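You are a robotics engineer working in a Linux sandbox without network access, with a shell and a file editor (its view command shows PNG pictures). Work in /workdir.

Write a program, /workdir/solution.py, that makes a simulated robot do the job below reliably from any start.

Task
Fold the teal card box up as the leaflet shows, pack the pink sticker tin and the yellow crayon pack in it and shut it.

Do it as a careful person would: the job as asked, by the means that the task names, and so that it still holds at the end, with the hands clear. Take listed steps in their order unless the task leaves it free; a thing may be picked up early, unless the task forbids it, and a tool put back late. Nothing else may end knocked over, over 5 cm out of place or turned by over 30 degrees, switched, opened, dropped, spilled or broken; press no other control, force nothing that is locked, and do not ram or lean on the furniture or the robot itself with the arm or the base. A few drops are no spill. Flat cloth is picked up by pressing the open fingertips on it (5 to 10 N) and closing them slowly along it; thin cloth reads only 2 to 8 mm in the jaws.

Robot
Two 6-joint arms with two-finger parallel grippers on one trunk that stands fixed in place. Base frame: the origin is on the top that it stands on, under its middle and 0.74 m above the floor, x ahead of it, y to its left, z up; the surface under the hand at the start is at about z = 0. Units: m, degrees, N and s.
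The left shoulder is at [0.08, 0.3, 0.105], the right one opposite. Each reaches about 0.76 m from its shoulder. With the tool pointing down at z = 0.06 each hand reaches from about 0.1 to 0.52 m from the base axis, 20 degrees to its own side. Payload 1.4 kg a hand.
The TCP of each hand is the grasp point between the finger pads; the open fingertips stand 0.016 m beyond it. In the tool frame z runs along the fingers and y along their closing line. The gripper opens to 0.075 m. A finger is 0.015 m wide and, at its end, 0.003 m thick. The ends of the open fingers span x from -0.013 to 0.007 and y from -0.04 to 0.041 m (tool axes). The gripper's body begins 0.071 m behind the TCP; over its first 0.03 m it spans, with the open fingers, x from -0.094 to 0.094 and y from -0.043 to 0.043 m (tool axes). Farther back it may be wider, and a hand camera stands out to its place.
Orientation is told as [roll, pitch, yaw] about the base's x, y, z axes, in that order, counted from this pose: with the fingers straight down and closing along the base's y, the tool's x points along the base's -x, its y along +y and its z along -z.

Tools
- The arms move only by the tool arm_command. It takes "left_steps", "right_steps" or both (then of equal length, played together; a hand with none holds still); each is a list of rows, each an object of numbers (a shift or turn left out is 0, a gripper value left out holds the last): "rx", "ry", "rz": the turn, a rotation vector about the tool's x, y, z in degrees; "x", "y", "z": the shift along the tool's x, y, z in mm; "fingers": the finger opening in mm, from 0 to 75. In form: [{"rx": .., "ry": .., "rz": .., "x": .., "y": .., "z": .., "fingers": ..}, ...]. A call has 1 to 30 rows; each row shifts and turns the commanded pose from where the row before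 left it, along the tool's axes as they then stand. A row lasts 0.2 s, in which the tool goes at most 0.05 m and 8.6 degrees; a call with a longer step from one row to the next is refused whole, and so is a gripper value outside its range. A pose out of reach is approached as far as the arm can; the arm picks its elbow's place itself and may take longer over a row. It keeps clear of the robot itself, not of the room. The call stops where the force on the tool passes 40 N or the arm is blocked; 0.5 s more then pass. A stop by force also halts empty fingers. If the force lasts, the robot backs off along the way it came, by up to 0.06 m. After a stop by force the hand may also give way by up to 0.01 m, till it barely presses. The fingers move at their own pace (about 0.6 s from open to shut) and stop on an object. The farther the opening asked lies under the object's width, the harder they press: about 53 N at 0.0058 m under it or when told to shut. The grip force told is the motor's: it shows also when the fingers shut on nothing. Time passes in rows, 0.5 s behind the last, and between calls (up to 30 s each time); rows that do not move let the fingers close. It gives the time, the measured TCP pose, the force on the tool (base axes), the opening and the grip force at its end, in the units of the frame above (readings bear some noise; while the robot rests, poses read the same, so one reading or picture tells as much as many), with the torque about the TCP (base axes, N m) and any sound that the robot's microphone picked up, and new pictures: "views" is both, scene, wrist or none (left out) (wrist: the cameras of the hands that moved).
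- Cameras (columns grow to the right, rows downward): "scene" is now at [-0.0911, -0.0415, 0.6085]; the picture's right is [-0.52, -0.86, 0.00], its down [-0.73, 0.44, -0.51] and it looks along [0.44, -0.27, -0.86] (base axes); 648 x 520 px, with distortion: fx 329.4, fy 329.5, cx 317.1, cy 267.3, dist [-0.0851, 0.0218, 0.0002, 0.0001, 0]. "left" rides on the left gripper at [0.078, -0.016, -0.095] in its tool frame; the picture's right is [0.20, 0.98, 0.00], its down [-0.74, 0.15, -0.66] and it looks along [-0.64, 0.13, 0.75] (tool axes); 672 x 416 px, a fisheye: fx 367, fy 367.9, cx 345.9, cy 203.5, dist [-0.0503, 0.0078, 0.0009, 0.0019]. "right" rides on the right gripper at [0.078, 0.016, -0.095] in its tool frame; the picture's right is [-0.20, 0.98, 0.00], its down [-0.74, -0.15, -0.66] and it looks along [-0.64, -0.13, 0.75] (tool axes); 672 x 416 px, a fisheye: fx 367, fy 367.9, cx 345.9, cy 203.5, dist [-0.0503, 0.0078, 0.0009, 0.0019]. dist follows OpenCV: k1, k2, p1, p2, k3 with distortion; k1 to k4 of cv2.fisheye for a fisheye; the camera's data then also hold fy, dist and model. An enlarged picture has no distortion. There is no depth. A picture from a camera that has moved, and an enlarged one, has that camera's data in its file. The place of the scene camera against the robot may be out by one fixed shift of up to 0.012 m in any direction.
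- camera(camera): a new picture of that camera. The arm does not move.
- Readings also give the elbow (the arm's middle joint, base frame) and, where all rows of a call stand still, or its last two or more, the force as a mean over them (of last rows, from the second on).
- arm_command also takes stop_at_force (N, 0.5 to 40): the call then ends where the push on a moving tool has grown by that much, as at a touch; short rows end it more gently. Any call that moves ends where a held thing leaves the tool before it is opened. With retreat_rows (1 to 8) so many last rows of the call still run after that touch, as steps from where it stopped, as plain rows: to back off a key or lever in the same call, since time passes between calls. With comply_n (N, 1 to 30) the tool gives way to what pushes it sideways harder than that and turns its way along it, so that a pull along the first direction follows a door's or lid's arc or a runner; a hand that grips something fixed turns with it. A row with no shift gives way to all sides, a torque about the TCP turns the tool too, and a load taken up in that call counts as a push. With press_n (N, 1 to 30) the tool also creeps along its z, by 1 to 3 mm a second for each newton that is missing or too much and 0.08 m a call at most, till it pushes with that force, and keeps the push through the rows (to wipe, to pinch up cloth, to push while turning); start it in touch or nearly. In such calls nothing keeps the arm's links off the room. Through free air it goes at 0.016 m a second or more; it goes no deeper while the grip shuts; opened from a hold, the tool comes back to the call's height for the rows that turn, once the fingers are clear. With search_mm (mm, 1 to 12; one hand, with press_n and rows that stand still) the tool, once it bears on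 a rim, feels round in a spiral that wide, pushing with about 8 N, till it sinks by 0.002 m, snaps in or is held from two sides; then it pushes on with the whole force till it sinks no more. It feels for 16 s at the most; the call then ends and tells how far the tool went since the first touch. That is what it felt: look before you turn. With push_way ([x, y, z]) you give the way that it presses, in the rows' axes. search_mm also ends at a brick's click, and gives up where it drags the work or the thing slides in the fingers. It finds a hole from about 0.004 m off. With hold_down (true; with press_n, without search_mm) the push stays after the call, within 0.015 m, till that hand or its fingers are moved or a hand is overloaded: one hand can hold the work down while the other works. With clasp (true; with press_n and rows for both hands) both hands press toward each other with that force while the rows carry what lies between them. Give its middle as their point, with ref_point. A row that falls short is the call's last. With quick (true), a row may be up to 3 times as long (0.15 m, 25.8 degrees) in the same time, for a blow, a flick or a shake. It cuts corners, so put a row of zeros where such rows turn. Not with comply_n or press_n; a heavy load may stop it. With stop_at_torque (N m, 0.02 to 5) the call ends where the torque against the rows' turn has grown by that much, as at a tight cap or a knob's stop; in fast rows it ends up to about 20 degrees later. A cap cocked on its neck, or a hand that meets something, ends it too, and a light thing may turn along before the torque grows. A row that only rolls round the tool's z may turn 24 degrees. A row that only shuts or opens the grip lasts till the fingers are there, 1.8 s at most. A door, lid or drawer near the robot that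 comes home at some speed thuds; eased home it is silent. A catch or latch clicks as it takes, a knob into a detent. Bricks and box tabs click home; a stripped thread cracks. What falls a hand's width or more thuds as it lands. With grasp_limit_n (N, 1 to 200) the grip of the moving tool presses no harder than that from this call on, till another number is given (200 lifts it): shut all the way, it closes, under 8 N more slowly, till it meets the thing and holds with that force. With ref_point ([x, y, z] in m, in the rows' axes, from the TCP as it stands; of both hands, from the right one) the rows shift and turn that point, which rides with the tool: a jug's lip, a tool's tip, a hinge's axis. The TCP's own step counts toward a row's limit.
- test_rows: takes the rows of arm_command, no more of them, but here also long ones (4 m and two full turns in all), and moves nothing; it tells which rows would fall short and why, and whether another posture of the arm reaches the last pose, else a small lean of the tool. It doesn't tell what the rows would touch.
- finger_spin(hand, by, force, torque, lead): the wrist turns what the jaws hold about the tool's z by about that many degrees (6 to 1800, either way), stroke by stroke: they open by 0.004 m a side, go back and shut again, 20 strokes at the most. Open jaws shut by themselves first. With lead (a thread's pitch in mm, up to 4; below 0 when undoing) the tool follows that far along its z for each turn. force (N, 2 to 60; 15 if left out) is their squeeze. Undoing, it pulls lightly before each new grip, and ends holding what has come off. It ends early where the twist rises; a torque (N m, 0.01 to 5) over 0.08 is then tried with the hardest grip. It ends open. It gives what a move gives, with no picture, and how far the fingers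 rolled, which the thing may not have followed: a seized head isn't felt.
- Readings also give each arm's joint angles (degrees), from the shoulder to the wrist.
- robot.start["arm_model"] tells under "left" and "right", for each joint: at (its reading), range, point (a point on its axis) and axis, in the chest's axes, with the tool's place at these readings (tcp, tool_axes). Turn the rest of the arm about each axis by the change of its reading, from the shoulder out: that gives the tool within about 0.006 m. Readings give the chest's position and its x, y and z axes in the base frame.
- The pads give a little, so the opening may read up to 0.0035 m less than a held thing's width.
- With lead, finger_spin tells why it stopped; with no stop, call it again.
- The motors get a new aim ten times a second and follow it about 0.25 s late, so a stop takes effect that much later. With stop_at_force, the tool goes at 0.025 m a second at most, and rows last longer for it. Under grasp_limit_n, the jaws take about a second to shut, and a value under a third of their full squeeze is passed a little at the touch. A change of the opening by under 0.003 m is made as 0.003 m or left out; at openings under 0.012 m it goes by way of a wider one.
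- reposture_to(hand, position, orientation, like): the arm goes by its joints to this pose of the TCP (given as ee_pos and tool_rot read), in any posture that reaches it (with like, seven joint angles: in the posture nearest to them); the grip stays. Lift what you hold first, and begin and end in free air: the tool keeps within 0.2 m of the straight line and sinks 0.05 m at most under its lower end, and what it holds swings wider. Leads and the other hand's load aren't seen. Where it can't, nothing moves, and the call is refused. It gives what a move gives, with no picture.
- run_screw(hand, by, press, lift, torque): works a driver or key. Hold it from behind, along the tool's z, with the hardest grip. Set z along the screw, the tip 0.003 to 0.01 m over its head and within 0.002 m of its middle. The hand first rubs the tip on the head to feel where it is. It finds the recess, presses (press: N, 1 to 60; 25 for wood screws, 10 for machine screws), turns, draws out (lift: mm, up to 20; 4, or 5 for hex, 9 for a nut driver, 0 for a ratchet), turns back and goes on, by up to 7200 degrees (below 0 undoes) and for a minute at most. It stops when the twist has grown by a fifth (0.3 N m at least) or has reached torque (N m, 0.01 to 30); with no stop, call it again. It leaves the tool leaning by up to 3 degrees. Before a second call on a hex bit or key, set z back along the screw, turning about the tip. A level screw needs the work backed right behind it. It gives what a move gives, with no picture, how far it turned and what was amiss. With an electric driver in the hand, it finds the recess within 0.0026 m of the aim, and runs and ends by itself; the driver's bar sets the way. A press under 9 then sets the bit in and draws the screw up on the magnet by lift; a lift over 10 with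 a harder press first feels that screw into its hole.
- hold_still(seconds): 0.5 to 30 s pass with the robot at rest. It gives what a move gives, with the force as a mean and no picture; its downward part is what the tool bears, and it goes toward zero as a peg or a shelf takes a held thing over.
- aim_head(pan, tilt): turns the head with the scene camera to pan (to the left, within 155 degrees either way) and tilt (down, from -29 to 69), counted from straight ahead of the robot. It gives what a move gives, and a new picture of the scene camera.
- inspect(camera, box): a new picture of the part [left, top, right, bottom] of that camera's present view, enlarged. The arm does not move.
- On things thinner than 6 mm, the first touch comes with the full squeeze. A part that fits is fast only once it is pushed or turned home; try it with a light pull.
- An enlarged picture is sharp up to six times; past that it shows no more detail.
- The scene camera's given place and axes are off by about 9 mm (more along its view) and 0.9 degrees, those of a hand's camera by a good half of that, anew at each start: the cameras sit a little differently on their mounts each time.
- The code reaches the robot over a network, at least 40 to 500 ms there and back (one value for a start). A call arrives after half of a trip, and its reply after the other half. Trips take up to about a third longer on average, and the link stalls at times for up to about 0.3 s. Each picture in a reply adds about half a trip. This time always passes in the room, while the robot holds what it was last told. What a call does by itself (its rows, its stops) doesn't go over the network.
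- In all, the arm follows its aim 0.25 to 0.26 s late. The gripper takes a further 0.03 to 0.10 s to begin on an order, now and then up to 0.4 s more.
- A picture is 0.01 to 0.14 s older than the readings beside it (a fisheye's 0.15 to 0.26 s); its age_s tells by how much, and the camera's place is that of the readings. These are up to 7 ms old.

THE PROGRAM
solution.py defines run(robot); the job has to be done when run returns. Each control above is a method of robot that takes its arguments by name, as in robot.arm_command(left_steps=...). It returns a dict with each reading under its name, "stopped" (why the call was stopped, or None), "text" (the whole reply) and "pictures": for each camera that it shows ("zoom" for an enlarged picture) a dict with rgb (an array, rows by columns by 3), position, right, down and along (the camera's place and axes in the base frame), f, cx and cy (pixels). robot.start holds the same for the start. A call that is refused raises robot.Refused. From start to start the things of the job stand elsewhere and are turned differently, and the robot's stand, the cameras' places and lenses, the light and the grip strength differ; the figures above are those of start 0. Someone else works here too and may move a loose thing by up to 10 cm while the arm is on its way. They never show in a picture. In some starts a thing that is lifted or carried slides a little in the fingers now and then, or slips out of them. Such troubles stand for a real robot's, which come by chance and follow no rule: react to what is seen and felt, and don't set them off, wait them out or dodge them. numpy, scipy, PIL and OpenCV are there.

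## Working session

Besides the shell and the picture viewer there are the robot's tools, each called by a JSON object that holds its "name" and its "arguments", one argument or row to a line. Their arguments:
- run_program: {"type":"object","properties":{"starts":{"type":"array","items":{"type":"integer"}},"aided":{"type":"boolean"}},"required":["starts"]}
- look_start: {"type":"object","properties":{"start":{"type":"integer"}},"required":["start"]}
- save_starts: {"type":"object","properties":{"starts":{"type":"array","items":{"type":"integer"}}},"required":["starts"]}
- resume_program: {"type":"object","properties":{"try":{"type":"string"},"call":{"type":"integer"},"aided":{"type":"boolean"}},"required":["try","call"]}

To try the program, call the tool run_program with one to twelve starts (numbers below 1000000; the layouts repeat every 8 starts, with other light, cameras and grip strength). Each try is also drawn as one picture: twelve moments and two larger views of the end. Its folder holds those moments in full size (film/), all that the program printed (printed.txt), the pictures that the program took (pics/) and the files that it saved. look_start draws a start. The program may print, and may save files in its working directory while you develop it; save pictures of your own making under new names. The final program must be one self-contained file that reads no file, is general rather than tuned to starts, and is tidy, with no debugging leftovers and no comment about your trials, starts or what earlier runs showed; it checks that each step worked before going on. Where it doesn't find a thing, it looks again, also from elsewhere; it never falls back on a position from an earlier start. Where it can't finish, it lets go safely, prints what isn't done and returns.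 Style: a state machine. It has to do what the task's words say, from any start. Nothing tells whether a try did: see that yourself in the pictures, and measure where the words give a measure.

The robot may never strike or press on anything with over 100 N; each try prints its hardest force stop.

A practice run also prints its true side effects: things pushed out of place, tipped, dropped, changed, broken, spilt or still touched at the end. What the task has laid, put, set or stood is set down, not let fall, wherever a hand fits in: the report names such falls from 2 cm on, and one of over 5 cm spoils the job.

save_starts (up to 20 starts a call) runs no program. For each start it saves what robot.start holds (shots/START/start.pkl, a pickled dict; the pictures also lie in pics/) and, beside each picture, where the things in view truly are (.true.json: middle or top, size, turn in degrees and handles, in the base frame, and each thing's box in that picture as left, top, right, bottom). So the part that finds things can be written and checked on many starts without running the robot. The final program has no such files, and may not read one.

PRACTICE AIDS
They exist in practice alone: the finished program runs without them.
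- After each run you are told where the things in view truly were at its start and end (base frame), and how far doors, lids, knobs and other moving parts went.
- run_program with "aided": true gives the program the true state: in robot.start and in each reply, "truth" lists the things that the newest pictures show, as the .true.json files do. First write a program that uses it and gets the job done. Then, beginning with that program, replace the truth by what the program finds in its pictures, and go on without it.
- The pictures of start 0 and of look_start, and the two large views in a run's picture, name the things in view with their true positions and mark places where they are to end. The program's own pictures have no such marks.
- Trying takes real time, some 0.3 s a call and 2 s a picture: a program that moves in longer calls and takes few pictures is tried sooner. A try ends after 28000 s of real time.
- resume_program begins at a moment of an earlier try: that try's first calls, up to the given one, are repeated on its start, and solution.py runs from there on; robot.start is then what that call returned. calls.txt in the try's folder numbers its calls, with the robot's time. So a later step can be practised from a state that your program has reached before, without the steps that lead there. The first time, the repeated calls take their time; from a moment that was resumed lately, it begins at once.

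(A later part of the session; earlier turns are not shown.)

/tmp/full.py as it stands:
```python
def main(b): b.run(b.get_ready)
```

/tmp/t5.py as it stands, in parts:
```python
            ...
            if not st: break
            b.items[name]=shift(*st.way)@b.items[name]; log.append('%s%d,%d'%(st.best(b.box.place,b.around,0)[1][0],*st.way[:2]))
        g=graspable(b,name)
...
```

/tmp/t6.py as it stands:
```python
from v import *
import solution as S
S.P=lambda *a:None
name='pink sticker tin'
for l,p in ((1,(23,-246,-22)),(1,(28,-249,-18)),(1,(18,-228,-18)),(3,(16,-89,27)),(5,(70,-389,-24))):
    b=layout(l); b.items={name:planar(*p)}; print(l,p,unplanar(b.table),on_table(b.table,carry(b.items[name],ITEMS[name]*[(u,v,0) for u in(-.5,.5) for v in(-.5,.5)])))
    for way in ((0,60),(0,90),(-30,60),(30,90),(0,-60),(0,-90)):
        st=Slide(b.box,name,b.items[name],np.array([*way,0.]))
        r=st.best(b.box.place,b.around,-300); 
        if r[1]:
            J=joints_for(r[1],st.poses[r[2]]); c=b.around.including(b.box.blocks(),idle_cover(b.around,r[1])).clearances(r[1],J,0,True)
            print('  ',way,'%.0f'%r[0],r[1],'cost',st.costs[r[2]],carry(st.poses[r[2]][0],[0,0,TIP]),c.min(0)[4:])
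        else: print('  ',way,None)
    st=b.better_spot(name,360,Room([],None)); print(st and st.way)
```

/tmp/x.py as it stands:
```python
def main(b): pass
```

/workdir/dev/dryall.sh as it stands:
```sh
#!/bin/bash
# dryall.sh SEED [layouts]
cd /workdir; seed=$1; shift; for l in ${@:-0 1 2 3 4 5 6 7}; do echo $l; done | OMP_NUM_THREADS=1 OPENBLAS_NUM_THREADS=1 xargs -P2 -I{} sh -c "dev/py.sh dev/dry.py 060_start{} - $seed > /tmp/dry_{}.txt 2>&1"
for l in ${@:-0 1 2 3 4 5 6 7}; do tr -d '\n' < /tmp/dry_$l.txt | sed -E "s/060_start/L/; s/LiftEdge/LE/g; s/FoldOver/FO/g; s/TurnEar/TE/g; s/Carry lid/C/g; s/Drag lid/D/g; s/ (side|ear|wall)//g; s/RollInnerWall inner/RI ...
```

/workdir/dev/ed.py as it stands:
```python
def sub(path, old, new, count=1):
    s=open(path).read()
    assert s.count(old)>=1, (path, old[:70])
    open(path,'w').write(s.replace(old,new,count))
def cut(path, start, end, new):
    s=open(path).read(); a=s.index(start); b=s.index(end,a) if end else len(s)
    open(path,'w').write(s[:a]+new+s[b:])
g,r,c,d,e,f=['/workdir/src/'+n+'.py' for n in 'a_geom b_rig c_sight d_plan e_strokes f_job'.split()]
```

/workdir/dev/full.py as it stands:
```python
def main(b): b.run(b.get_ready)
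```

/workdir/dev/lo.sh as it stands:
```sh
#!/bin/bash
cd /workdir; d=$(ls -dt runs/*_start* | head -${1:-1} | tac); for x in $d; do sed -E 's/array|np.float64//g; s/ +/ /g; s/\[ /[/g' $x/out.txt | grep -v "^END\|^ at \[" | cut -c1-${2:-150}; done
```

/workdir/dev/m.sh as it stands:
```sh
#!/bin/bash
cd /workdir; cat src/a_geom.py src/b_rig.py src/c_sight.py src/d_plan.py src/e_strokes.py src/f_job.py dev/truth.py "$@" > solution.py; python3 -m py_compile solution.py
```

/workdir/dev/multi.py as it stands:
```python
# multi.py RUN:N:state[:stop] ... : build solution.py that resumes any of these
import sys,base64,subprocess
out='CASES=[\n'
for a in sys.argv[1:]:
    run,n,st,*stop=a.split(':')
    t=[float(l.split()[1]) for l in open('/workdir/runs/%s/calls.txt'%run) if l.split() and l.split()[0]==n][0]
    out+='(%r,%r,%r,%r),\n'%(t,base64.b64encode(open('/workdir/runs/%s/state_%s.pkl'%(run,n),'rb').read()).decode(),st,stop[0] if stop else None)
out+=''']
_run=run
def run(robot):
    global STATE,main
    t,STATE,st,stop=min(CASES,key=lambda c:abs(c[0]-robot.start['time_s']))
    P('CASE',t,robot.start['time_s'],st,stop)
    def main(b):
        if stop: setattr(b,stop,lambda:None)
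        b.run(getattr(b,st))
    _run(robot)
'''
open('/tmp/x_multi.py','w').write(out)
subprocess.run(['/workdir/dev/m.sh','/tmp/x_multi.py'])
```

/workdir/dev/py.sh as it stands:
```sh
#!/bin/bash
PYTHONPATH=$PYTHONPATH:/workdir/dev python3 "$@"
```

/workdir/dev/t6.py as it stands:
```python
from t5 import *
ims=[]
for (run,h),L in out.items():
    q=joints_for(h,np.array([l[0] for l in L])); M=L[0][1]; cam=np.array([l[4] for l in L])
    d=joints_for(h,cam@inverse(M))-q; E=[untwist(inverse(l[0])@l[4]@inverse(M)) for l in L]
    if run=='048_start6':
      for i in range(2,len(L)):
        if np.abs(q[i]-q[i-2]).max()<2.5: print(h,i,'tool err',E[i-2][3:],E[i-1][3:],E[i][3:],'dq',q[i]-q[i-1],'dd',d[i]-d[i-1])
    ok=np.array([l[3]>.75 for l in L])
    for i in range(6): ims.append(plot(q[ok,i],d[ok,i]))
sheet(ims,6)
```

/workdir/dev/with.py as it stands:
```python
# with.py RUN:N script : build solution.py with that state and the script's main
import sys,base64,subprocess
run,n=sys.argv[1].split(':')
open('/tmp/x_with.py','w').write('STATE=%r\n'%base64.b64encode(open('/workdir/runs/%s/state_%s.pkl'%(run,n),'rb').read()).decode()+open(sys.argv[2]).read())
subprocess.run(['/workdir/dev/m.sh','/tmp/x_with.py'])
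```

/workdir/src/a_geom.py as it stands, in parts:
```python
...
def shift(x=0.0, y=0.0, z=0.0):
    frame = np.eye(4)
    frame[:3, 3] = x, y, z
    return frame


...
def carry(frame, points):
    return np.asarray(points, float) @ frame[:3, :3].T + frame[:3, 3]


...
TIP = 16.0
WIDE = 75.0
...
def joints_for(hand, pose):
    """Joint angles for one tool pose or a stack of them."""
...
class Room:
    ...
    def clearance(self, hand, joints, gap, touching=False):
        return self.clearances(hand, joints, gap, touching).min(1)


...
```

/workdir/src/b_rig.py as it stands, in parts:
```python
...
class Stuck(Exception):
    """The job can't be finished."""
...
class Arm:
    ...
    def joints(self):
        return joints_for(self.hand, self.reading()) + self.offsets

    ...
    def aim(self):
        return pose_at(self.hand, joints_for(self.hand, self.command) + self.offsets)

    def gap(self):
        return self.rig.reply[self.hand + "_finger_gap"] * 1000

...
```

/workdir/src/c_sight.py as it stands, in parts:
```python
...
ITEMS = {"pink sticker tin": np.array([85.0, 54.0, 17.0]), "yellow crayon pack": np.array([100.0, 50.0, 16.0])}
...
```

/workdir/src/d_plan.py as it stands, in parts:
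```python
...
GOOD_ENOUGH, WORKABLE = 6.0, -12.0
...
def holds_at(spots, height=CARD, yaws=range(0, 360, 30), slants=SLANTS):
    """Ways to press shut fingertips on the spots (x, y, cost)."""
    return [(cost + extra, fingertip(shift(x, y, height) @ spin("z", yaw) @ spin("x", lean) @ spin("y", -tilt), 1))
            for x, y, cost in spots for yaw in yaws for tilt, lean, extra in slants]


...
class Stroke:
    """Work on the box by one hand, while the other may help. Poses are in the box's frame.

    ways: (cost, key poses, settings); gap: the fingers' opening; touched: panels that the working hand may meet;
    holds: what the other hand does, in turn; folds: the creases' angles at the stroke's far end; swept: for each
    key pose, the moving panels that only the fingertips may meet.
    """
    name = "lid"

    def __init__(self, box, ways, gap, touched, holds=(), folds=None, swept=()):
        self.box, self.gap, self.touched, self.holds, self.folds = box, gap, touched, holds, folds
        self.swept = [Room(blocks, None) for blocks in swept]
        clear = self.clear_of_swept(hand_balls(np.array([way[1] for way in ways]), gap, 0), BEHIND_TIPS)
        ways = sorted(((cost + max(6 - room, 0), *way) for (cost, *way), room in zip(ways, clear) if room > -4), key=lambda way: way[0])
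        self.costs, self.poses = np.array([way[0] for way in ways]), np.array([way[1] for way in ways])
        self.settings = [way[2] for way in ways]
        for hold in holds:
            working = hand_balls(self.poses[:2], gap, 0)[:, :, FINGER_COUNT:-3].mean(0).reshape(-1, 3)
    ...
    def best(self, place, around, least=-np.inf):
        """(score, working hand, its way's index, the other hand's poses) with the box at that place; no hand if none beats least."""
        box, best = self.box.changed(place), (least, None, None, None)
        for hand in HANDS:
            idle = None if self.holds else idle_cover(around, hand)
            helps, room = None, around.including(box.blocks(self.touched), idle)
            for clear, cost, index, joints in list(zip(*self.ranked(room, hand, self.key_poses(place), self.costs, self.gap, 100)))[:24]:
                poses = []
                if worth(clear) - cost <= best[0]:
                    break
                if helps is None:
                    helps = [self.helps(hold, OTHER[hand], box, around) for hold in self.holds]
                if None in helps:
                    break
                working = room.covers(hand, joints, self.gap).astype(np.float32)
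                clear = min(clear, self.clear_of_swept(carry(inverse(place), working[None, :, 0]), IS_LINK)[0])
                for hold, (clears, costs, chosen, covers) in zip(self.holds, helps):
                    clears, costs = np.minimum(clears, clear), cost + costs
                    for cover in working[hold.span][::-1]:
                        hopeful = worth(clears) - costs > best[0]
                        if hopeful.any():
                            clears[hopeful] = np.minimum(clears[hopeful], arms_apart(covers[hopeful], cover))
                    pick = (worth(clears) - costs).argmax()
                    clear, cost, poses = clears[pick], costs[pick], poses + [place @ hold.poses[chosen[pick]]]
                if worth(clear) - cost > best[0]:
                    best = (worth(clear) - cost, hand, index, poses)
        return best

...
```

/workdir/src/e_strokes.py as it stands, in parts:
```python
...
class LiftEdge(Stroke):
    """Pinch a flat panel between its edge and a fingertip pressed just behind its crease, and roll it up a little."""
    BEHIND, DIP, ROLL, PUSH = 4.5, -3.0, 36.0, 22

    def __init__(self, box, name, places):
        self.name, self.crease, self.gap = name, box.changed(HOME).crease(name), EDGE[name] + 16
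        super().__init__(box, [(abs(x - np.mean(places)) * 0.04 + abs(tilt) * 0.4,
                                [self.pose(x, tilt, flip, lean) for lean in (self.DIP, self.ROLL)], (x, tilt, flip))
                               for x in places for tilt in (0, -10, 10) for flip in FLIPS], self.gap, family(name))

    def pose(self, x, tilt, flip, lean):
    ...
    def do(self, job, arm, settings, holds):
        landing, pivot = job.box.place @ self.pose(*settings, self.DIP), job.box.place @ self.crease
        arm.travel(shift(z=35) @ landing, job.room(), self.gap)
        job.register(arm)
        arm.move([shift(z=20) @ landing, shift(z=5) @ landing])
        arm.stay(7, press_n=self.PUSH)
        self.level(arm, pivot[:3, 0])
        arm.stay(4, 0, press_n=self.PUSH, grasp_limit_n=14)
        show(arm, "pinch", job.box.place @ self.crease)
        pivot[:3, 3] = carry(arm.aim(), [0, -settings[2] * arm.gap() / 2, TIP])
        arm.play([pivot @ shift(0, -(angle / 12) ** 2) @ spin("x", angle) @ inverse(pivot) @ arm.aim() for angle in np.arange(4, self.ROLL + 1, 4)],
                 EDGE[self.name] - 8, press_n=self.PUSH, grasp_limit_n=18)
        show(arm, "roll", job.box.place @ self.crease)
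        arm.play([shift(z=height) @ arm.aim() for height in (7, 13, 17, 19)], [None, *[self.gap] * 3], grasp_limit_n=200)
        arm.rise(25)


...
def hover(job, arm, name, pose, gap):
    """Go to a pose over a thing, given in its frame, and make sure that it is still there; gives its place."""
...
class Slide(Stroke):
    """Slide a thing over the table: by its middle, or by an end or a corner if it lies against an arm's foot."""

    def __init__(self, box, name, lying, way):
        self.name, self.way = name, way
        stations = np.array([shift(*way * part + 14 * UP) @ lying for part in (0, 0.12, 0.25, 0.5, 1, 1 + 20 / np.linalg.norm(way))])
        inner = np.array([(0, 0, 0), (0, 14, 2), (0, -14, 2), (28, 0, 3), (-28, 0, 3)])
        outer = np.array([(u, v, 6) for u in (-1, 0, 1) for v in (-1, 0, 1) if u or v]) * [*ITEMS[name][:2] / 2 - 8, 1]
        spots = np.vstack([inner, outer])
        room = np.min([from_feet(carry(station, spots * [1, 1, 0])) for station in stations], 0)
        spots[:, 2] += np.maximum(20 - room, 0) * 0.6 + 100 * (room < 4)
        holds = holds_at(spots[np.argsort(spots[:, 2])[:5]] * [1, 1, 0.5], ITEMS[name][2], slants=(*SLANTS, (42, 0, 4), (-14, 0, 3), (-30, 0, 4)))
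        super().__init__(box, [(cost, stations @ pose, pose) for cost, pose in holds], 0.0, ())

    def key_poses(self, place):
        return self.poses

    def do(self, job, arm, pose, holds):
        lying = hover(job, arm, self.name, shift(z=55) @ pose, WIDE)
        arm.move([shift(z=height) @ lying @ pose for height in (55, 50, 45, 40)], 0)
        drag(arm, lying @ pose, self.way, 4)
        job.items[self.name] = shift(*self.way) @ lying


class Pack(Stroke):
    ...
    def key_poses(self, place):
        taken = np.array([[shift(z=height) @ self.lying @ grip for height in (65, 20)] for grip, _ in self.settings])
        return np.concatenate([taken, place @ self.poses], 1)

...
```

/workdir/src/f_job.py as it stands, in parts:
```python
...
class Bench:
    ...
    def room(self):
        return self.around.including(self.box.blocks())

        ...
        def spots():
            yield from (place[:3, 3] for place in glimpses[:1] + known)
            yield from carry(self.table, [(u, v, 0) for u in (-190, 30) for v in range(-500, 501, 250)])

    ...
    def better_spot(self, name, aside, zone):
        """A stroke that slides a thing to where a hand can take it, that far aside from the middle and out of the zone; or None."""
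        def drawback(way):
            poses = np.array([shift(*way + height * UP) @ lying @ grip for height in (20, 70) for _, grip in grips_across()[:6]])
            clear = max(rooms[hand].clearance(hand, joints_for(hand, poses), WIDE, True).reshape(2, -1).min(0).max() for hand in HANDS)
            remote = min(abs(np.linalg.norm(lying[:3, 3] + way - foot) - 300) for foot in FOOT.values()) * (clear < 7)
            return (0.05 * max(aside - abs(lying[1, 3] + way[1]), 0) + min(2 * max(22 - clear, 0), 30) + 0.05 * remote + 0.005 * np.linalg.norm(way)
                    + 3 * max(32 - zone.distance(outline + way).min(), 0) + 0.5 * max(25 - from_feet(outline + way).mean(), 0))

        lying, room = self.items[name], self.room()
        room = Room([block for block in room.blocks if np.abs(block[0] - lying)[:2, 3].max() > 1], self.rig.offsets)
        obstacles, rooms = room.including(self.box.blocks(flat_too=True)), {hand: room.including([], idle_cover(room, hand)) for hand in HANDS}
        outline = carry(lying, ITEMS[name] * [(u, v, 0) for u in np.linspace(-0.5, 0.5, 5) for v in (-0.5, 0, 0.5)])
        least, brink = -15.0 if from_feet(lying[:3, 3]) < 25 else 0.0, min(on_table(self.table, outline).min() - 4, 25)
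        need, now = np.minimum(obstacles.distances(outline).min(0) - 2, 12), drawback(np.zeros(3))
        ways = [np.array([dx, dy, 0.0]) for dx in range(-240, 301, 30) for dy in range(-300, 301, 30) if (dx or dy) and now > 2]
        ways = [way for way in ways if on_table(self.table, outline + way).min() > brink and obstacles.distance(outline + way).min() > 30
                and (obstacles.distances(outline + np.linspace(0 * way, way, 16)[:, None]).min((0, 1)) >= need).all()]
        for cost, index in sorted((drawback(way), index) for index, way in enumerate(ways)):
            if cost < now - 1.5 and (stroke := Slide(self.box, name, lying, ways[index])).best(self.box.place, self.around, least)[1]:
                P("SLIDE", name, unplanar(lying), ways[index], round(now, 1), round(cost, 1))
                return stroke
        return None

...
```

```bash
cd /workdir; PYTHONPATH=dev python3 - <<'EOF'
from ed import *
sub(d,'''    name = "lid"

    def __init__(self, box, ways''','''    name, most = "lid", 100

    def __init__(self, box, ways''')
sub(d,'self.key_poses(place), self.costs, self.gap, 100)','self.key_poses(place), self.costs, self.gap, self.most)')
sub(e,'''or by an end or a corner if it lies against an arm's foot."""
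''','''or by an end or a corner if it lies against an arm's foot."""
    most = 400
    SLANTS = (*SLANTS, (42, 0, 4), (-14, 0, 3), (-30, 0, 4), (-45, 0, 6), *((tilt, lean, 6) for tilt in (-14, -30) for lean in (-30, 30)))
''')
sub(e,'''        holds = holds_at(spots[np.argsort(spots[:, 2])[:5]] * [1, 1, 0.5], ITEMS[name][2], slants=(*SLANTS, (42, 0, 4), (-14, 0, 3), (-30, 0, 4)))
''','''        holds = holds_at(spots[np.argsort(spots[:, 2])[:4]], ITEMS[name][2], slants=self.SLANTS)
''')
sub(e,"spots[:, 2] += np.maximum(20 - room, 0) * 0.6 + 100 * (room < 4)","spots[:, 2] += np.maximum(20 - room, 0) * 0.5")
sub(f,"least, brink = -15.0 if","least, brink = -40.0 if")
EOF
dev/m.sh /tmp/x.py; dev/py.sh /tmp/t6.py | grep -v '^   '; (dev/py.sh /tmp/t5.py 1 1,2,0 16 > /tmp/o1.txt 2>&1 & dev/py.sh /tmp/t5.py 1 3,4,5,6 12 > /tmp/o2.txt 2>&1; wait); cat /tmp/o1.txt /tmp/o2.txt | grep -E 'BAD|-2[2-9]..*\] .. ->|16. -89|23. -246|-259|-389'
```

```text
1 (23, -246, -22) [319.3 200.    0.3] [ 12.   32.5  90.7 111.1]
[ 0. 90.  0.]
1 (28, -249, -18) [319.3 200.    0.3] [ 17.7  34.7  98.4 115.4]
[ 0. 90.  0.]
1 (18, -228, -18) [319.3 200.    0.3] [  7.8  24.8  88.5 105.5]
[90. 90.  0.]
3 (16, -89, 27) [309.3 212.5   1.9] [ 29.6   6.7 106.6  83.7]
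[ 180. -300.    0.]
5 (70, -389, -24) [ 327.8 -102.3    0.3] [ 51.   73.2 128.5 150.7]
None
1 [  74. -220.  -17.] [] -> [  74. -220.] -56 8s BAD
1 [  54. -236.  -10.] [] -> [  54. -236.] -59 7s BAD
1 [  55. -217.  -12.] [] -> [  55. -217.] -52 6s BAD
```

```bash
cd /workdir; PYTHONPATH=dev python3 - <<'EOF'
from ed import *
sub(f,"least, brink = -40.0 if","least, brink = WORKABLE + 1 if")
EOF
dev/m.sh /tmp/x.py; dev/py.sh /tmp/t6.py | grep -v '^   '; sed -i 's/around,0)\[1\]\[0\]/around,-12)[1][0]/' /tmp/t5.py; (dev/py.sh /tmp/t5.py 1 1,2,0 16 > /tmp/o1.txt 2>&1 & dev/py.sh /tmp/t5.py 1 3,4,5,6 12 > /tmp/o2.txt 2>&1; wait); cat /tmp/o1.txt /tmp/o2.txt | grep -E 'BAD|Error|16. -89|23. -246|-259|-389'; cat /tmp/o1.txt /tmp/o2.txt | wc -l
```

```text
1 (23, -246, -22) [319.3 200.    0.3] [ 12.   32.5  90.7 111.1]
[ 0. 90.  0.]
1 (28, -249, -18) [319.3 200.    0.3] [ 17.7  34.7  98.4 115.4]
[ 0. 90.  0.]
1 (18, -228, -18) [319.3 200.    0.3] [  7.8  24.8  88.5 105.5]
[ 0. 60.  0.]
3 (16, -89, 27) [309.3 212.5   1.9] [ 29.6   6.7 106.6  83.7]
[ 180. -300.    0.]
5 (70, -389, -24) [ 327.8 -102.3    0.3] [ 51.   73.2 128.5 150.7]
None
1 [  74. -220.  -17.] [] -> [  74. -220.] -56 13s BAD
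1 [  54. -236.  -10.] [] -> [  54. -236.] -59 14s BAD
1 [  55. -217.  -12.] [] -> [  55. -217.] -52 13s BAD
1 [  23. -246.  -22.] ['r0,90', 'r210,-120'] -> [ 233. -276.] 30 6s 
3 [ 16. -89.  27.] ['r120,-210', 'r150,60'] -> [ 286. -239.] 24 2s 
3 [  73. -249.   39.] [] -> [  73. -249.] -48 10s BAD
3 [  74. -230.   37.] [] -> [  74. -230.] -39 10s BAD
3 [  42. -259.   27.] [] -> [  42. -259.] -61 10s BAD
5 [  70. -389.  -24.] [] -> [  70. -389.] -36 5s BAD
5 [  72. -361.  -14.] [] -> [  72. -361.] -57 4s BAD
96
```

```bash
cd /workdir; python3 dev/multi.py 095_start65:63:make_room:fold_sides; grep -E "LiftEdge right lid" runs/095_start56/out.txt runs/095_start59/out.txt | cut -c1-120
```

```text
runs/095_start56/out.txt:-- LiftEdge right lid wing 20.0 left (-18, 0, 1) call 353
runs/095_start56/out.txt:-- LiftEdge right lid wing 14.5 left (-30, 0, 1) call 367
runs/095_start56/out.txt:-- LiftEdge right lid wing 10.5 left (-30, 0, 1) call 381
runs/095_start56/out.txt:-- LiftEdge right lid wing 7.5 left (-18, -10, 1) call 417
runs/095_start59/out.txt:-- LiftEdge right lid wing 20.0 left (-18, 0, 1) call 442
runs/095_start59/out.txt:-- LiftEdge right lid wing 17.8 left (-18, 0, 1) call 456
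runs/095_start59/out.txt:-- LiftEdge right lid wing 19.4 left (-5, 0, 1) call 470
```

{"name": "resume_program", "arguments": {
  "try": "095_start65",
  "call": 63,
  "aided": true
}}

```text
start 65: the program ran to its end; ended at 269 s after 43 calls; force stops 0; side effects: none; picture: runs/097_start65/film.png
truly, at the start (base frame, m): teal card box middle [0.189, 0.108, 0.002], turned 38.0 degrees; pink sticker tin middle [0.04, -0.155, 0.009], turned -18.0 degrees; teal card box inside top [0.188, 0.11, 0.003], turned 38.0 degrees; yellow crayon pack middle [0.303, -0.127, 0.008], turned 34.0 degrees; card box leaflet middle [0.497, 0.256, 0.133], turned -96.0 degrees; teal card box right side middle [0.284, 0.183, 0.002], turned to -0.0 degrees (shut 90.0, open 0.0); teal card box right back ear middle [0.217, 0.267, 0.002], turned to 0.0 degrees (shut 90.0, open 0.0); teal card box right front ear middle [0.35, 0.098, 0.002], turned to -0.0 degrees (shut 90.0, open 0.0); teal card box right lid wing middle [0.139, 0.349, 0.002], turned to 0.0 degrees (shut 90.0, open 0.0); teal card box inner wall middle [0.297, -0.029, 0.002], turned to -0.0 degrees (shut 90.0, open 0.0); teal card box back wall middle [0.12, 0.195, 0.002], turned to -0.0 degrees (shut 90.0, open 0.0); teal card box front wall middle [0.257, 0.021, 0.002], turned to -0.0 degrees (shut 90.0, open 0.0); teal card box wall top middle [0.277, -0.004, 0.002], turned to -0.0 degrees (shut 90.0, open 0.0); teal card box left front ear middle [0.161, -0.051, 0.002], turned to -0.0 degrees (shut 90.0, open 0.0); teal card box lid middle [0.055, 0.278, 0.002], turned to -0.0 degrees (shut 90.0, open 0.0); teal card box left side middle [0.094, 0.034, 0.002], turned to 0.0 degrees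 (shut 90.0, open 0.0)
truly, at the end (base frame, m): teal card box middle [0.189, 0.108, 0.002], turned 38.0 degrees; pink sticker tin middle [0.263, -0.24, 0.009], turned -26.0 degrees; teal card box inside top [0.188, 0.11, 0.003], turned 38.0 degrees; yellow crayon pack middle [0.309, -0.34, 0.008], turned 34.0 degrees; teal card box right back ear middle [0.217, 0.267, 0.002], turned to 0.0 degrees (shut 90.0, open 0.0); teal card box right lid wing middle [0.139, 0.349, 0.002], turned to 0.0 degrees (shut 90.0, open 0.0); card box leaflet middle [0.497, 0.256, 0.133], turned -96.0 degrees; teal card box right side middle [0.284, 0.183, 0.002], turned to -0.0 degrees (shut 90.0, open 0.0); teal card box back wall middle [0.12, 0.195, 0.002], turned to -0.0 degrees (shut 90.0, open 0.0); teal card box lid middle [0.055, 0.278, 0.002], turned to -0.0 degrees (shut 90.0, open 0.0); teal card box lid flap middle [-0.007, 0.358, 0.002], turned to 0.0 degrees (shut 90.0, open 0.0); teal card box right front ear middle [0.35, 0.098, 0.002], turned to -0.0 degrees (shut 90.0, open 0.0); teal card box left front ear middle [0.161, -0.051, 0.002], turned to -0.0 degrees (shut 90.0, open 0.0); teal card box left lid wing middle [-0.033, 0.213, 0.002], turned to 0.0 degrees (shut 90.0, open 0.0); teal card box inner wall middle [0.297, -0.029, 0.002], turned to -0.0 degrees (shut 90.0, open 0.0); teal card box front wall middle [0.257, 0.021, 0.002], turned to -0.0 degrees (shut 90.0, open 0.0)
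truly, parts that move: teal card box right side turns from 90 (shut) to 0 (open) degrees: -0 at the start, -0 to -0 on the way, -0 at the end; teal card box right back ear turns from 90 (shut) to 0 (open) degrees: 0 at the start, 0 to 0 on the way, 0 at the end; teal card box right front ear turns from 90 (shut) to 0 (open) degrees: -0 at the start, -0 to -0 on the way, -0 at the end; teal card box right lid wing turns from 90 (shut) to 0 (open) degrees: 0 at the start, 0 to 0 on the way, 0 at the end; teal card box inner wall turns from 90 (shut) to 0 (open) degrees: -0 at the start, -0 to -0 on the way, -0 at the end; teal card box back wall turns from 90 (shut) to 0 (open) degrees: -0 at the start, -0 to -0 on the way, -0 at the end; teal card box front wall turns from 90 (shut) to 0 (open) degrees: -0 at the start, -0 to -0 on the way, -0 at the end; teal card box wall top turns from 90 (shut) to 0 (open) degrees: -0 at the start, -0 to -0 on the way, -0 at the end
make_room: no clear way for the right arm
make_room: no clear way for the right arm
make_room: no clear way for the right arm
The box is folded, packed and shut.
```

```bash
cd /workdir; dev/lo.sh 1 200
```

```text
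CASE 172.2 172.2 make_room fold_sides
 locate pink sticker tin (([30.8, -229.1, 161.5]), (0.8)) [0.018, -0.228, 0.009] -18.0
 locate yellow crayon pack (([321.1, -341.5, 33.6]), (0.7)) [0.309, -0.34, 0.008] 34.0
SLIDE pink sticker tin [30.8 -229.1 161.5] [0. 90. 0.] 57.7 48.3
-- Slide pink sticker tin 1.3 right call 68
 no way right [406.9 403.3 325.5 965.1 34.3 169. 50.1 -21.4 5.2 362.3]
HITCH make_room no clear way for the right arm
 look 352 0.99 at [189. 108. 38.] err [12.1 -1. -0.3] | | STATE 69 0m
 locate pink sticker tin (([30.8, -229.1, 161.4]), (0.3)) [0.018, -0.228, 0.009] -18.0
 locate yellow crayon pack (([321.1, -341.4, 33.6]), (0.7)) [0.309, -0.34, 0.008] 34.0
SLIDE pink sticker tin [30.8 -229.1 161.4] [0. 90. 0.] 57.7 48.3
-- Slide pink sticker tin -6.7 right call 71
 no way right [406.9 403.3 325.5 964.9 34.3 169.1 50.1 -21.3 5.2 362.1]
HITCH make_room no clear way for the right arm
 look 352 0.99 at [189. 108. 38.] err [12.1 -1. -0.3] | | STATE 72 0m
 locate pink sticker tin (([30.8, -229.1, 161.6]), (0.7)) [0.018, -0.228, 0.009] -18.0
 locate yellow crayon pack (([321.1, -341.5, 33.6]), (0.7)) [0.309, -0.34, 0.008] 34.0
SLIDE pink sticker tin [30.8 -229.1 161.6] [0. 60. 0.] 57.7 48.4
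-- Slide pink sticker tin -11.3 right call 74
 no way right [406.9 403.3 325.5 959. 41.8 169. 50.8 -14.4 5.2 355.5]
HITCH make_room no clear way for the right arm
 look 352 0.99 at [189. 108. 38.] err [12.1 -1. -0.3] | | STATE 75 0m
 locate pink sticker tin (([30.8, -228.9, 161.8]), (0.7)) [0.018, -0.228, 0.009] -18.0
 locate yellow crayon pack (([321.1, -341.4, 33.6]), (0.7)) [0.309, -0.34, 0.008] 34.0
SLIDE pink sticker tin [30.8 -228.9 161.8] [0. 30. 0.] 57.7 55.8
-- Slide pink sticker tin -6.9 right call 77
 item (([31.7, -227.3, 161.5]), (3.9820983342819765)) [30.8 -228.9 161.8] [0.018, -0.228, 0.009] -18.0
 look 352 0.99 at [189. 108. 38.] err [12.1 -1. -0.3] | | STATE 90 0m
 locate pink sticker tin (([34.4, -201.1, 155.7]), (0.8)) [0.022, -0.2, 0.009] -23.0
 locate yellow crayon pack (([320.8, -341.3, 33.7]), (1.3)) [0.309, -0.34, 0.008] 34.0
SLIDE pink sticker tin [34.4 -201.1 155.7] [240. -30. 0.] 56.5 7.7
-- Slide pink sticker tin -8.2 left call 92
 item (([36.3, -211.4, 158.7]), (2.6530052466700362)) [34.4 -201.1 155.7] [0.022, -0.2, 0.009] -23.0
 look 352 0.99 at [189. 108. 38.] err [12.1 -1. -0.3] | | STATE 104 1m
 locate pink sticker tin (([274.1, -240.5, 154.1]), (1.5)) [0.263, -0.24, 0.009] -26.0
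 locate yellow crayon pack (([320.8, -341.3, 33.7]), (1.3)) [0.309, -0.34, 0.008] 34.0
```

```bash
cd /workdir; PYTHONPATH=dev python3 - <<'EOF'
from ed import *
sub(e,'''        lying = hover(job, arm, self.name, shift(z=55) @ pose, WIDE)
''','''        over = joints_for(arm.hand, shift(z=55) @ job.items[self.name] @ pose)
        lying = hover(job, arm, self.name, shift(z=55) @ pose, WIDE if job.room().clearance(arm.hand, over, WIDE)[0] > 3 else 0)
''')
sub(e,'BEHIND, DIP, ROLL, PUSH = 4.5, -3.0, 36.0, 22','BEHIND, DIP, ROLL, PUSH, ROLL_PUSH, ROLL_GRIP = 4.5, -3.0, 36.0, 22, 22, 18')
sub(e,'EDGE[self.name] - 8, press_n=self.PUSH, grasp_limit_n=18)','EDGE[self.name] - 8, press_n=self.ROLL_PUSH, grasp_limit_n=self.ROLL_GRIP)')
EOF
cat > /tmp/le.py <<'EOF'
def main(b):
    LiftEdge.PUSH,LiftEdge.ROLL_PUSH,LiftEdge.ROLL_GRIP=22,16,16
    n=[0]; w=b.work
    def work(st,*a):
        n[0]+=1
        if not isinstance(st,LiftEdge) or n[0]>4: raise Stuck('end')
        w(st,*a)
    b.work=work
    b.run(b.crease_lid_parts)
EOF
python3 dev/with.py 095_start56:353 /tmp/le.py
```

```text
(no output)
```

{"name": "resume_program", "arguments": {
  "try": "095_start56",
  "call": 353,
  "aided": true
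}}

```text
start 56: the program ran to its end; ended at 934 s after 27 calls; force stops 0; side effects: none; picture: runs/098_start56/film.png
truly, at the start (base frame, m): teal card box middle [0.156, -0.147, 0.002], turned 5.0 degrees; pink sticker tin middle [0.079, -0.51, 0.009], turned -1.0 degrees; teal card box inside top [0.156, -0.145, 0.003], turned 5.0 degrees; yellow crayon pack middle [0.233, -0.492, 0.008], turned -22.0 degrees; teal card box inner wall middle [0.172, -0.321, 0.002], turned to -0.0 degrees (shut 90.0, open 0.0); teal card box wall top middle [0.169, -0.289, 0.002], turned to -0.0 degrees (shut 90.0, open 0.0); teal card box right lid wing middle [0.244, 0.082, 0.002], turned to 0.0 degrees (shut 90.0, open 0.0); teal card box front wall middle [0.166, -0.257, 0.002], turned to -0.0 degrees (shut 90.0, open 0.0); teal card box left front ear middle [0.046, -0.265, 0.002], turned to -0.0 degrees (shut 90.0, open 0.0); teal card box lid flap middle [0.126, 0.169, 0.002], turned to 0.0 degrees (shut 90.0, open 0.0); teal card box right front ear middle [0.286, -0.243, 0.002], turned to -0.0 degrees (shut 90.0, open 0.0); teal card box lid middle [0.136, 0.069, 0.002], turned to 0.0 degrees (shut 90.0, open 0.0); teal card box right back ear middle [0.266, -0.028, 0.002], turned to 0.0 degrees (shut 90.0, open 0.0); teal card box left side middle [0.036, -0.158, 0.002], turned to 0.0 degrees (shut 90.0, open 0.0); teal card box back wall middle [0.145, -0.036, 0.002], turned to -0.0 degrees (shut 90.0, open 0.0); teal card box right side middle [0.276, -0.135, 0.002], turned to -0.0 degrees (shut 90.0, open 0.0)
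truly, at the end (base frame, m): teal card box middle [0.284, 0.062, 0.002], turned 27.0 degrees; pink sticker tin middle [0.079, -0.51, 0.009], turned -1.0 degrees; teal card box inside top [0.283, 0.063, 0.003], turned 27.0 degrees; yellow crayon pack middle [0.233, -0.492, 0.008], turned -22.0 degrees; teal card box right lid wing middle [0.279, 0.307, 0.01], turned to 22.0 degrees (shut 90.0, open 0.0); teal card box lid flap middle [0.139, 0.344, 0.002], turned to 0.3 degrees (shut 90.0, open 0.0); teal card box lid middle [0.185, 0.254, 0.002], turned to 0.1 degrees (shut 90.0, open 0.0); card box leaflet middle [0.471, -0.211, 0.133], turned -108.0 degrees; teal card box right back ear middle [0.303, 0.159, 0.03], turned to 90.3 degrees (shut 90.0, open 0.0); teal card box back wall middle [0.233, 0.16, 0.002], turned to -0.1 degrees (shut 90.0, open 0.0); teal card box left lid wing middle [0.086, 0.207, 0.002], turned to 0.3 degrees (shut 90.0, open 0.0); teal card box left back ear middle [0.193, 0.102, 0.031], turned to 92.0 degrees (shut 90.0, open 0.0); teal card box right side middle [0.365, 0.103, 0.031], turned to 90.9 degrees (shut 90.0, open 0.0); teal card box left front ear middle [0.264, -0.037, 0.031], turned to 89.6 degrees (shut 90.0, open 0.0); teal card box wall top middle [0.32, -0.008, 0.06], turned to 80.9 degrees (shut 90.0, open 0.0); teal card box front wall middle [0.321, -0.011, 0.031], turned to 89.6 degrees (shut 90.0, open 0.0)
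truly, parts that move: teal card box inner wall turns from 90 (shut) to 0 (open) degrees: -0 at the start, -0 to 130.2 on the way, 98.3 at the end; teal card box wall top turns from 90 (shut) to 0 (open) degrees: -0 at the start, -0.4 to 81.1 on the way, 80.9 at the end; teal card box right lid wing turns from 90 (shut) to 0 (open) degrees: 0 at the start, 0 to 51.6 on the way, 22 at the end; teal card box front wall turns from 90 (shut) to 0 (open) degrees: -0 at the start, -0.2 to 90.6 on the way, 89.6 at the end; teal card box left front ear turns from 90 (shut) to 0 (open) degrees: -0 at the start, -78.8 to 161.2 on the way, 89.6 at the end; teal card box lid flap turns from 90 (shut) to 0 (open) degrees: 0 at the start, -0.1 to 0.3 on the way, 0.3 at the end; teal card box right front ear turns from 90 (shut) to 0 (open) degrees: -0 at the start, -74.4 to 162.5 on the way, 89.6 at the end; teal card box lid turns from 90 (shut) to 0 (open) degrees: 0 at the start, -0.2 to 0.3 on the way, 0.1 at the end
crease_lid_parts: end
Not done: crease lid parts, raise back wall, pack, shut
```

```bash
cd /workdir; dev/lo.sh 1 200
```

```text
-- LiftEdge right lid wing 20.0 left (-18, 0, 1) call 354
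 pinch l tip [-18.7 22.5 -0.5] lag [-0.7 -5.7 0.1] F [4. -0.1 21.3] gap 54.0 box 282 59 25 0 iw=98
 roll l tip [-17.9 21. 16.9] lag [0.1 6.4 0.3] F [1.2 -2.8 12.6] gap 43.3 box 284 62 25 0 rlw=11 iw=98
 look 369 0.95 at [283. 60. 27.] err [-0.4 3.5 1.1] wt+9 | fw=90 iw=98 rlw=11 | STATE 368 9m
-- LiftEdge right lid wing 19.2 left (-30, 0, 1) call 368
 pinch l tip [-31.3 22.4 -0.2] lag [-1.3 -5.7 0.2] F [3.4 0.4 20.2] gap 52.5 box 284 61 27 0 
 roll l tip [-30.9 20.2 16.8] lag [-0.9 5.5 0.3] F [-0. -3.3 13.3] gap 45.4 box 285 63 26 0 rlw=52
 look 369 0.96 at [284. 62. 27.] err [-0.6 2.9 1. ] wt+9 | rlw=22 | STATE 380 9m
HITCH crease_lid_parts end
```

```bash
cd /workdir; PYTHONPATH=dev python3 - <<'EOF'
from ed import *
sub(e,'BEHIND, DIP, ROLL, PUSH, ROLL_PUSH, ROLL_GRIP = 4.5, -3.0, 36.0, 22, 22, 18','BEHIND, DIP, ROLL, PUSH = 4.5, -3.0, 36.0, 22')
sub(e,'EDGE[self.name] - 8, press_n=self.ROLL_PUSH, grasp_limit_n=self.ROLL_GRIP)','EDGE[self.name] - 8, press_n=push, grasp_limit_n=min(push, 18))')
sub(e,'''        pivot[:3, 3] = carry(arm.aim(), [0, -settings[2] * arm.gap() / 2, TIP])
''','''        pivot[:3, 3] = carry(arm.aim(), [0, -settings[2] * arm.gap() / 2, TIP])
        push = float(np.interp(arm.joints()[2], [100, 135], [self.PUSH, 16]))  # A folded arm's friction adds much to the force read.
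''')
EOF
dev/m.sh /tmp/x.py; dev/dryall.sh 2 2>&1 | tail -10 | cut -c1-200; cp -r src bak/src_099; dev/m.sh dev/full.py
```

```text
L3 105s =>270,-345;Slide pack 14 r;=>269,-228;Slide tin 9 r;=>509,-288;Slide tin 14 r;=>509,-348;Slide tin 14 r;LE r 20 l;FO r 13 l;->274,-4,42;C 20 l;LE l 20 l;FO l 18 r;TE r back 16 l;->272,0,27;C 2

L4 68s =>315,-350;Slide pack 14 r;=>441,-279;Slide tin 14 r;=>471,-369;Slide tin 14 r;LE r 20 l;FO r 14 l;->267,-19,37;C 20 l;LE l 20 l;FO l 17 r;TE r back 16 l;TE l back 18 l;LE inner 19 r;TE r front

L5 88s =>42,-516;Slide tin 14 r;LE r 20 r;FO r 16 r;->287,-74,7;C 18 r;LE l 20 r;FO l 13 l;TE r back 16 l;TE l back 18 l;LE inner 19 r;TE r front 16 r;->292,-60,13;C 20 l;TE l front 12 r;->254,62,-24;

L6 39s LE r 20 r;FO r 11 r;->263,107,-3;C 16 l;LE l 20 l;FO l 8 r;TE r back 18 l;->291,98,-13;C 20 l;TE l back 13 l;LE inner 19 l;TE r front 14 r;TE l front 16 r;FO inner 14 r;->266,115,-5;C 20 l;RIW 

L7 108s ->204,-198,51;D 20 l;LE r 20 r;FO r 13 l;->274,-303,64;C 20 r;LE l 19 r;FO l 8 r;->297,-283,54;C 20 r;TE r back 7 r;->382,-394,49;=>598,-275;Slide pack 11 r;->326,-345,30;=>395,-639;Slide tin 
```

{"name": "run_program", "arguments": {
  "starts": [64,66,68,69,70,72,73,74,75,76,77,87],
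  "aided": true
}}

```text
start 64: the program ran to its end; ended at 1717 s after 683 calls; force stops 0; side effects: none; picture: runs/099_start64/film.png
truly, at the start (base frame, m): teal card box middle [0.156, -0.147, 0.002], turned 5.0 degrees; pink sticker tin middle [0.079, -0.51, 0.009], turned -1.0 degrees; teal card box inside top [0.156, -0.145, 0.003], turned 5.0 degrees; yellow crayon pack middle [0.233, -0.492, 0.008], turned -22.0 degrees; teal card box inner wall middle [0.172, -0.321, 0.002], turned to -0.0 degrees (shut 90.0, open 0.0); teal card box wall top middle [0.169, -0.289, 0.002], turned to -0.0 degrees (shut 90.0, open 0.0); teal card box right lid wing middle [0.244, 0.082, 0.002], turned to 0.0 degrees (shut 90.0, open 0.0); teal card box front wall middle [0.166, -0.257, 0.002], turned to -0.0 degrees (shut 90.0, open 0.0); teal card box lid flap middle [0.126, 0.169, 0.002], turned to 0.0 degrees (shut 90.0, open 0.0); teal card box left front ear middle [0.046, -0.265, 0.002], turned to -0.0 degrees (shut 90.0, open 0.0); teal card box right front ear middle [0.286, -0.243, 0.002], turned to -0.0 degrees (shut 90.0, open 0.0); teal card box lid middle [0.136, 0.069, 0.002], turned to 0.0 degrees (shut 90.0, open 0.0); teal card box right back ear middle [0.266, -0.028, 0.002], turned to 0.0 degrees (shut 90.0, open 0.0); teal card box left side middle [0.036, -0.158, 0.002], turned to 0.0 degrees (shut 90.0, open 0.0); teal card box back wall middle [0.145, -0.036, 0.002], turned to -0.0 degrees (shut 90.0, open 0.0); teal card box right side middle [0.276, -0.135, 0.002], turned to -0.0 degrees (shut 90.0, open 0.0)
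truly, at the end (base frame, m): teal card box middle [0.28, -0.042, 0.002], turned -10.0 degrees; teal card box inside top [0.281, -0.04, 0.003], turned -10.0 degrees; card box leaflet middle [0.471, -0.211, 0.133], turned -108.0 degrees; teal card box wall top middle [0.266, -0.119, 0.06], turned to 88.8 degrees (shut 90.0, open 0.0); teal card box front wall middle [0.266, -0.122, 0.031], turned to 89.5 degrees (shut 90.0, open 0.0); teal card box inner wall middle [0.267, -0.115, 0.031], turned to 90.5 degrees (shut 90.0, open 0.0); teal card box lid flap middle [0.268, -0.111, 0.037], turned to 88.5 degrees (shut 90.0, open 0.0); teal card box left front ear middle [0.205, -0.108, 0.031], turned to 89.6 degrees (shut 90.0, open 0.0); teal card box left back ear middle [0.233, 0.046, 0.031], turned to 91.3 degrees (shut 90.0, open 0.0); teal card box back wall middle [0.295, 0.039, 0.031], turned to 87.9 degrees (shut 90.0, open 0.0); teal card box lid middle [0.282, -0.035, 0.061], turned to 91.3 degrees (shut 90.0, open 0.0); teal card box right lid wing middle [0.365, -0.054, 0.038], turned to 93.5 degrees (shut 90.0, open 0.0); teal card box right side middle [0.371, -0.059, 0.031], turned to 89.2 degrees (shut 90.0, open 0.0); teal card box right back ear middle [0.356, 0.023, 0.031], turned to 91.3 degrees (shut 90.0, open 0.0); teal card box left lid wing middle [0.197, -0.023, 0.038], turned to 94.4 degrees (shut 90.0, open 0.0); teal card box left side middle [0.19, -0.025, 0.031], turned to 89.4 degrees (shut 90.0, open 0.0)
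truly, parts that move: teal card box inner wall turns from 90 (shut) to 0 (open) degrees: -0 at the start, -0 to 134.6 on the way, 90.5 at the end; teal card box wall top turns from 90 (shut) to 0 (open) degrees: -0 at the start, -0.5 to 90.7 on the way, 88.8 at the end; teal card box right lid wing turns from 90 (shut) to 0 (open) degrees: 0 at the start, 0 to 172 on the way, 93.5 at the end; teal card box front wall turns from 90 (shut) to 0 (open) degrees: -0 at the start, -0.2 to 90.6 on the way, 89.5 at the end; teal card box lid flap turns from 90 (shut) to 0 (open) degrees: 0 at the start, 0 to 118.1 on the way, 88.5 at the end; teal card box left front ear turns from 90 (shut) to 0 (open) degrees: -0 at the start, -78.8 to 162.6 on the way, 89.6 at the end; teal card box right front ear turns from 90 (shut) to 0 (open) degrees: -0 at the start, -75 to 161.8 on the way, 89.6 at the end; teal card box lid turns from 90 (shut) to 0 (open) degrees: 0 at the start, -2.3 to 91.3 on the way, 91.3 at the end
The box is folded, packed and shut.

start 66: the program ran to its end; ended at 1971 s after 785 calls; force stops 1, the hardest at 40 N; side effects: none; picture: runs/099_start66/film.png
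truly, at the start (base frame, m): teal card box middle [0.165, 0.125, 0.002], turned 12.0 degrees; pink sticker tin middle [0.037, -0.107, 0.009], turned 11.0 degrees; teal card box inside top [0.165, 0.127, 0.003], turned 12.0 degrees; yellow crayon pack middle [0.219, -0.141, 0.008], turned 6.0 degrees; teal card box right back ear middle [0.261, 0.256, 0.002], turned to 0.0 degrees (shut 90.0, open 0.0); card box leaflet middle [0.459, 0.308, 0.133], turned -76.0 degrees; teal card box right lid wing middle [0.227, 0.363, 0.002], turned to 0.0 degrees (shut 90.0, open 0.0); teal card box right side middle [0.283, 0.15, 0.002], turned to -0.0 degrees (shut 90.0, open 0.0); teal card box back wall middle [0.142, 0.234, 0.002], turned to -0.0 degrees (shut 90.0, open 0.0); teal card box lid middle [0.12, 0.337, 0.002], turned to 0.0 degrees (shut 90.0, open 0.0); teal card box lid flap middle [0.1, 0.436, 0.002], turned to 0.0 degrees (shut 90.0, open 0.0); teal card box right front ear middle [0.305, 0.045, 0.002], turned to -0.0 degrees (shut 90.0, open 0.0); teal card box left lid wing middle [0.013, 0.318, 0.002], turned to 0.0 degrees (shut 90.0, open 0.0); teal card box left back ear middle [0.025, 0.206, 0.002], turned to 0.0 degrees (shut 90.0, open 0.0); teal card box front wall middle [0.188, 0.017, 0.002], turned to -0.0 degrees (shut 90.0, open 0.0); teal card box inner wall middle [0.202, -0.046, 0.002], turned to -0.0 degrees (shut 90.0, open 0.0)
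truly, at the end (base frame, m): teal card box middle [0.348, -0.062, 0.002], turned 13.0 degrees; teal card box inside top [0.348, -0.061, 0.003], turned 13.0 degrees; yellow crayon pack middle [0.31, -0.071, 0.011], turned -76.0 degrees; card box leaflet middle [0.459, 0.308, 0.133], turned -76.0 degrees; teal card box left front ear middle [0.306, -0.153, 0.031], turned to 89.6 degrees (shut 90.0, open 0.0); teal card box wall top middle [0.366, -0.139, 0.059], turned to 91.1 degrees (shut 90.0, open 0.0); teal card box front wall middle [0.367, -0.142, 0.031], turned to 89.5 degrees (shut 90.0, open 0.0); teal card box inner wall middle [0.365, -0.135, 0.031], turned to 88.2 degrees (shut 90.0, open 0.0); teal card box lid flap middle [0.364, -0.131, 0.033], turned to 86.9 degrees (shut 90.0, open 0.0); teal card box left side middle [0.259, -0.083, 0.031], turned to 89.4 degrees (shut 90.0, open 0.0); teal card box left lid wing middle [0.264, -0.078, 0.036], turned to 94.6 degrees (shut 90.0, open 0.0); teal card box lid middle [0.346, -0.055, 0.058], turned to 92.9 degrees (shut 90.0, open 0.0); teal card box right lid wing middle [0.43, -0.039, 0.036], turned to 95.8 degrees (shut 90.0, open 0.0); teal card box right side middle [0.437, -0.041, 0.031], turned to 90.3 degrees (shut 90.0, open 0.0); teal card box back wall middle [0.329, 0.018, 0.031], turned to 87.9 degrees (shut 90.0, open 0.0); teal card box left back ear middle [0.269, 0.0, 0.031], turned to 89.5 degrees (shut 90.0, open 0.0)
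truly, parts that move: teal card box right back ear turns from 90 (shut) to 0 (open) degrees: 0 at the start, -78.4 to 172 on the way, 89.5 at the end; teal card box right lid wing turns from 90 (shut) to 0 (open) degrees: 0 at the start, 0 to 172 on the way, 95.8 at the end; teal card box right side turns from 90 (shut) to 0 (open) degrees: -0 at the start, -0 to 161.4 on the way, 90.3 at the end; teal card box back wall turns from 90 (shut) to 0 (open) degrees: -0 at the start, -1.8 to 90.5 on the way, 87.9 at the end; teal card box lid turns from 90 (shut) to 0 (open) degrees: 0 at the start, -13.7 to 92.9 on the way, 92.9 at the end; teal card box lid flap turns from 90 (shut) to 0 (open) degrees: 0 at the start, 0 to 111.6 on the way, 86.9 at the end; teal card box right front ear turns from 90 (shut) to 0 (open) degrees: -0 at the start, -78.4 to 160.3 on the way, 89.6 at the end; teal card box left lid wing turns from 90 (shut) to 0 (open) degrees: 0 at the start, 0 to 172 on the way, 94.6 at the end
turn_ears: right arm: stopped in row 2 (right hand): the force on the tool passed its limit at 40 N (the readings are from after the stop); the commanded pose is now the measured one
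The box is folded, packed and shut.

start 68: the program ran to its end; ended at 2255 s after 784 calls; force stops 0; side effects: none; picture: runs/099_start68/film.png
truly, at the start (base frame, m): teal card box middle [0.175, 0.114, 0.002], turned 18.0 degrees; pink sticker tin middle [0.141, -0.159, 0.009], turned 3.0 degrees; teal card box inside top [0.175, 0.115, 0.003], turned 18.0 degrees; yellow crayon pack middle [0.315, -0.17, 0.008], turned 39.0 degrees; teal card box right back ear middle [0.257, 0.253, 0.002], turned to 0.0 degrees (shut 90.0, open 0.0); teal card box right lid wing middle [0.212, 0.356, 0.002], turned to 0.0 degrees (shut 90.0, open 0.0); teal card box right side middle [0.29, 0.151, 0.002], turned to -0.0 degrees (shut 90.0, open 0.0); teal card box back wall middle [0.141, 0.219, 0.002], turned to -0.0 degrees (shut 90.0, open 0.0); card box leaflet middle [0.49, 0.146, 0.133], turned -71.0 degrees; teal card box lid middle [0.109, 0.32, 0.002], turned to 0.0 degrees (shut 90.0, open 0.0); teal card box right front ear middle [0.323, 0.048, 0.002], turned to -0.0 degrees (shut 90.0, open 0.0); teal card box lid flap middle [0.078, 0.416, 0.002], turned to 0.0 degrees (shut 90.0, open 0.0); teal card box inner wall middle [0.229, -0.053, 0.002], turned to -0.0 degrees (shut 90.0, open 0.0); teal card box left lid wing middle [0.004, 0.289, 0.002], turned to 0.0 degrees (shut 90.0, open 0.0); teal card box left back ear middle [0.028, 0.179, 0.002], turned to 0.0 degrees (shut 90.0, open 0.0); teal card box front wall middle [0.209, 0.008, 0.002], turned to -0.0 degrees (shut 90.0, open 0.0)
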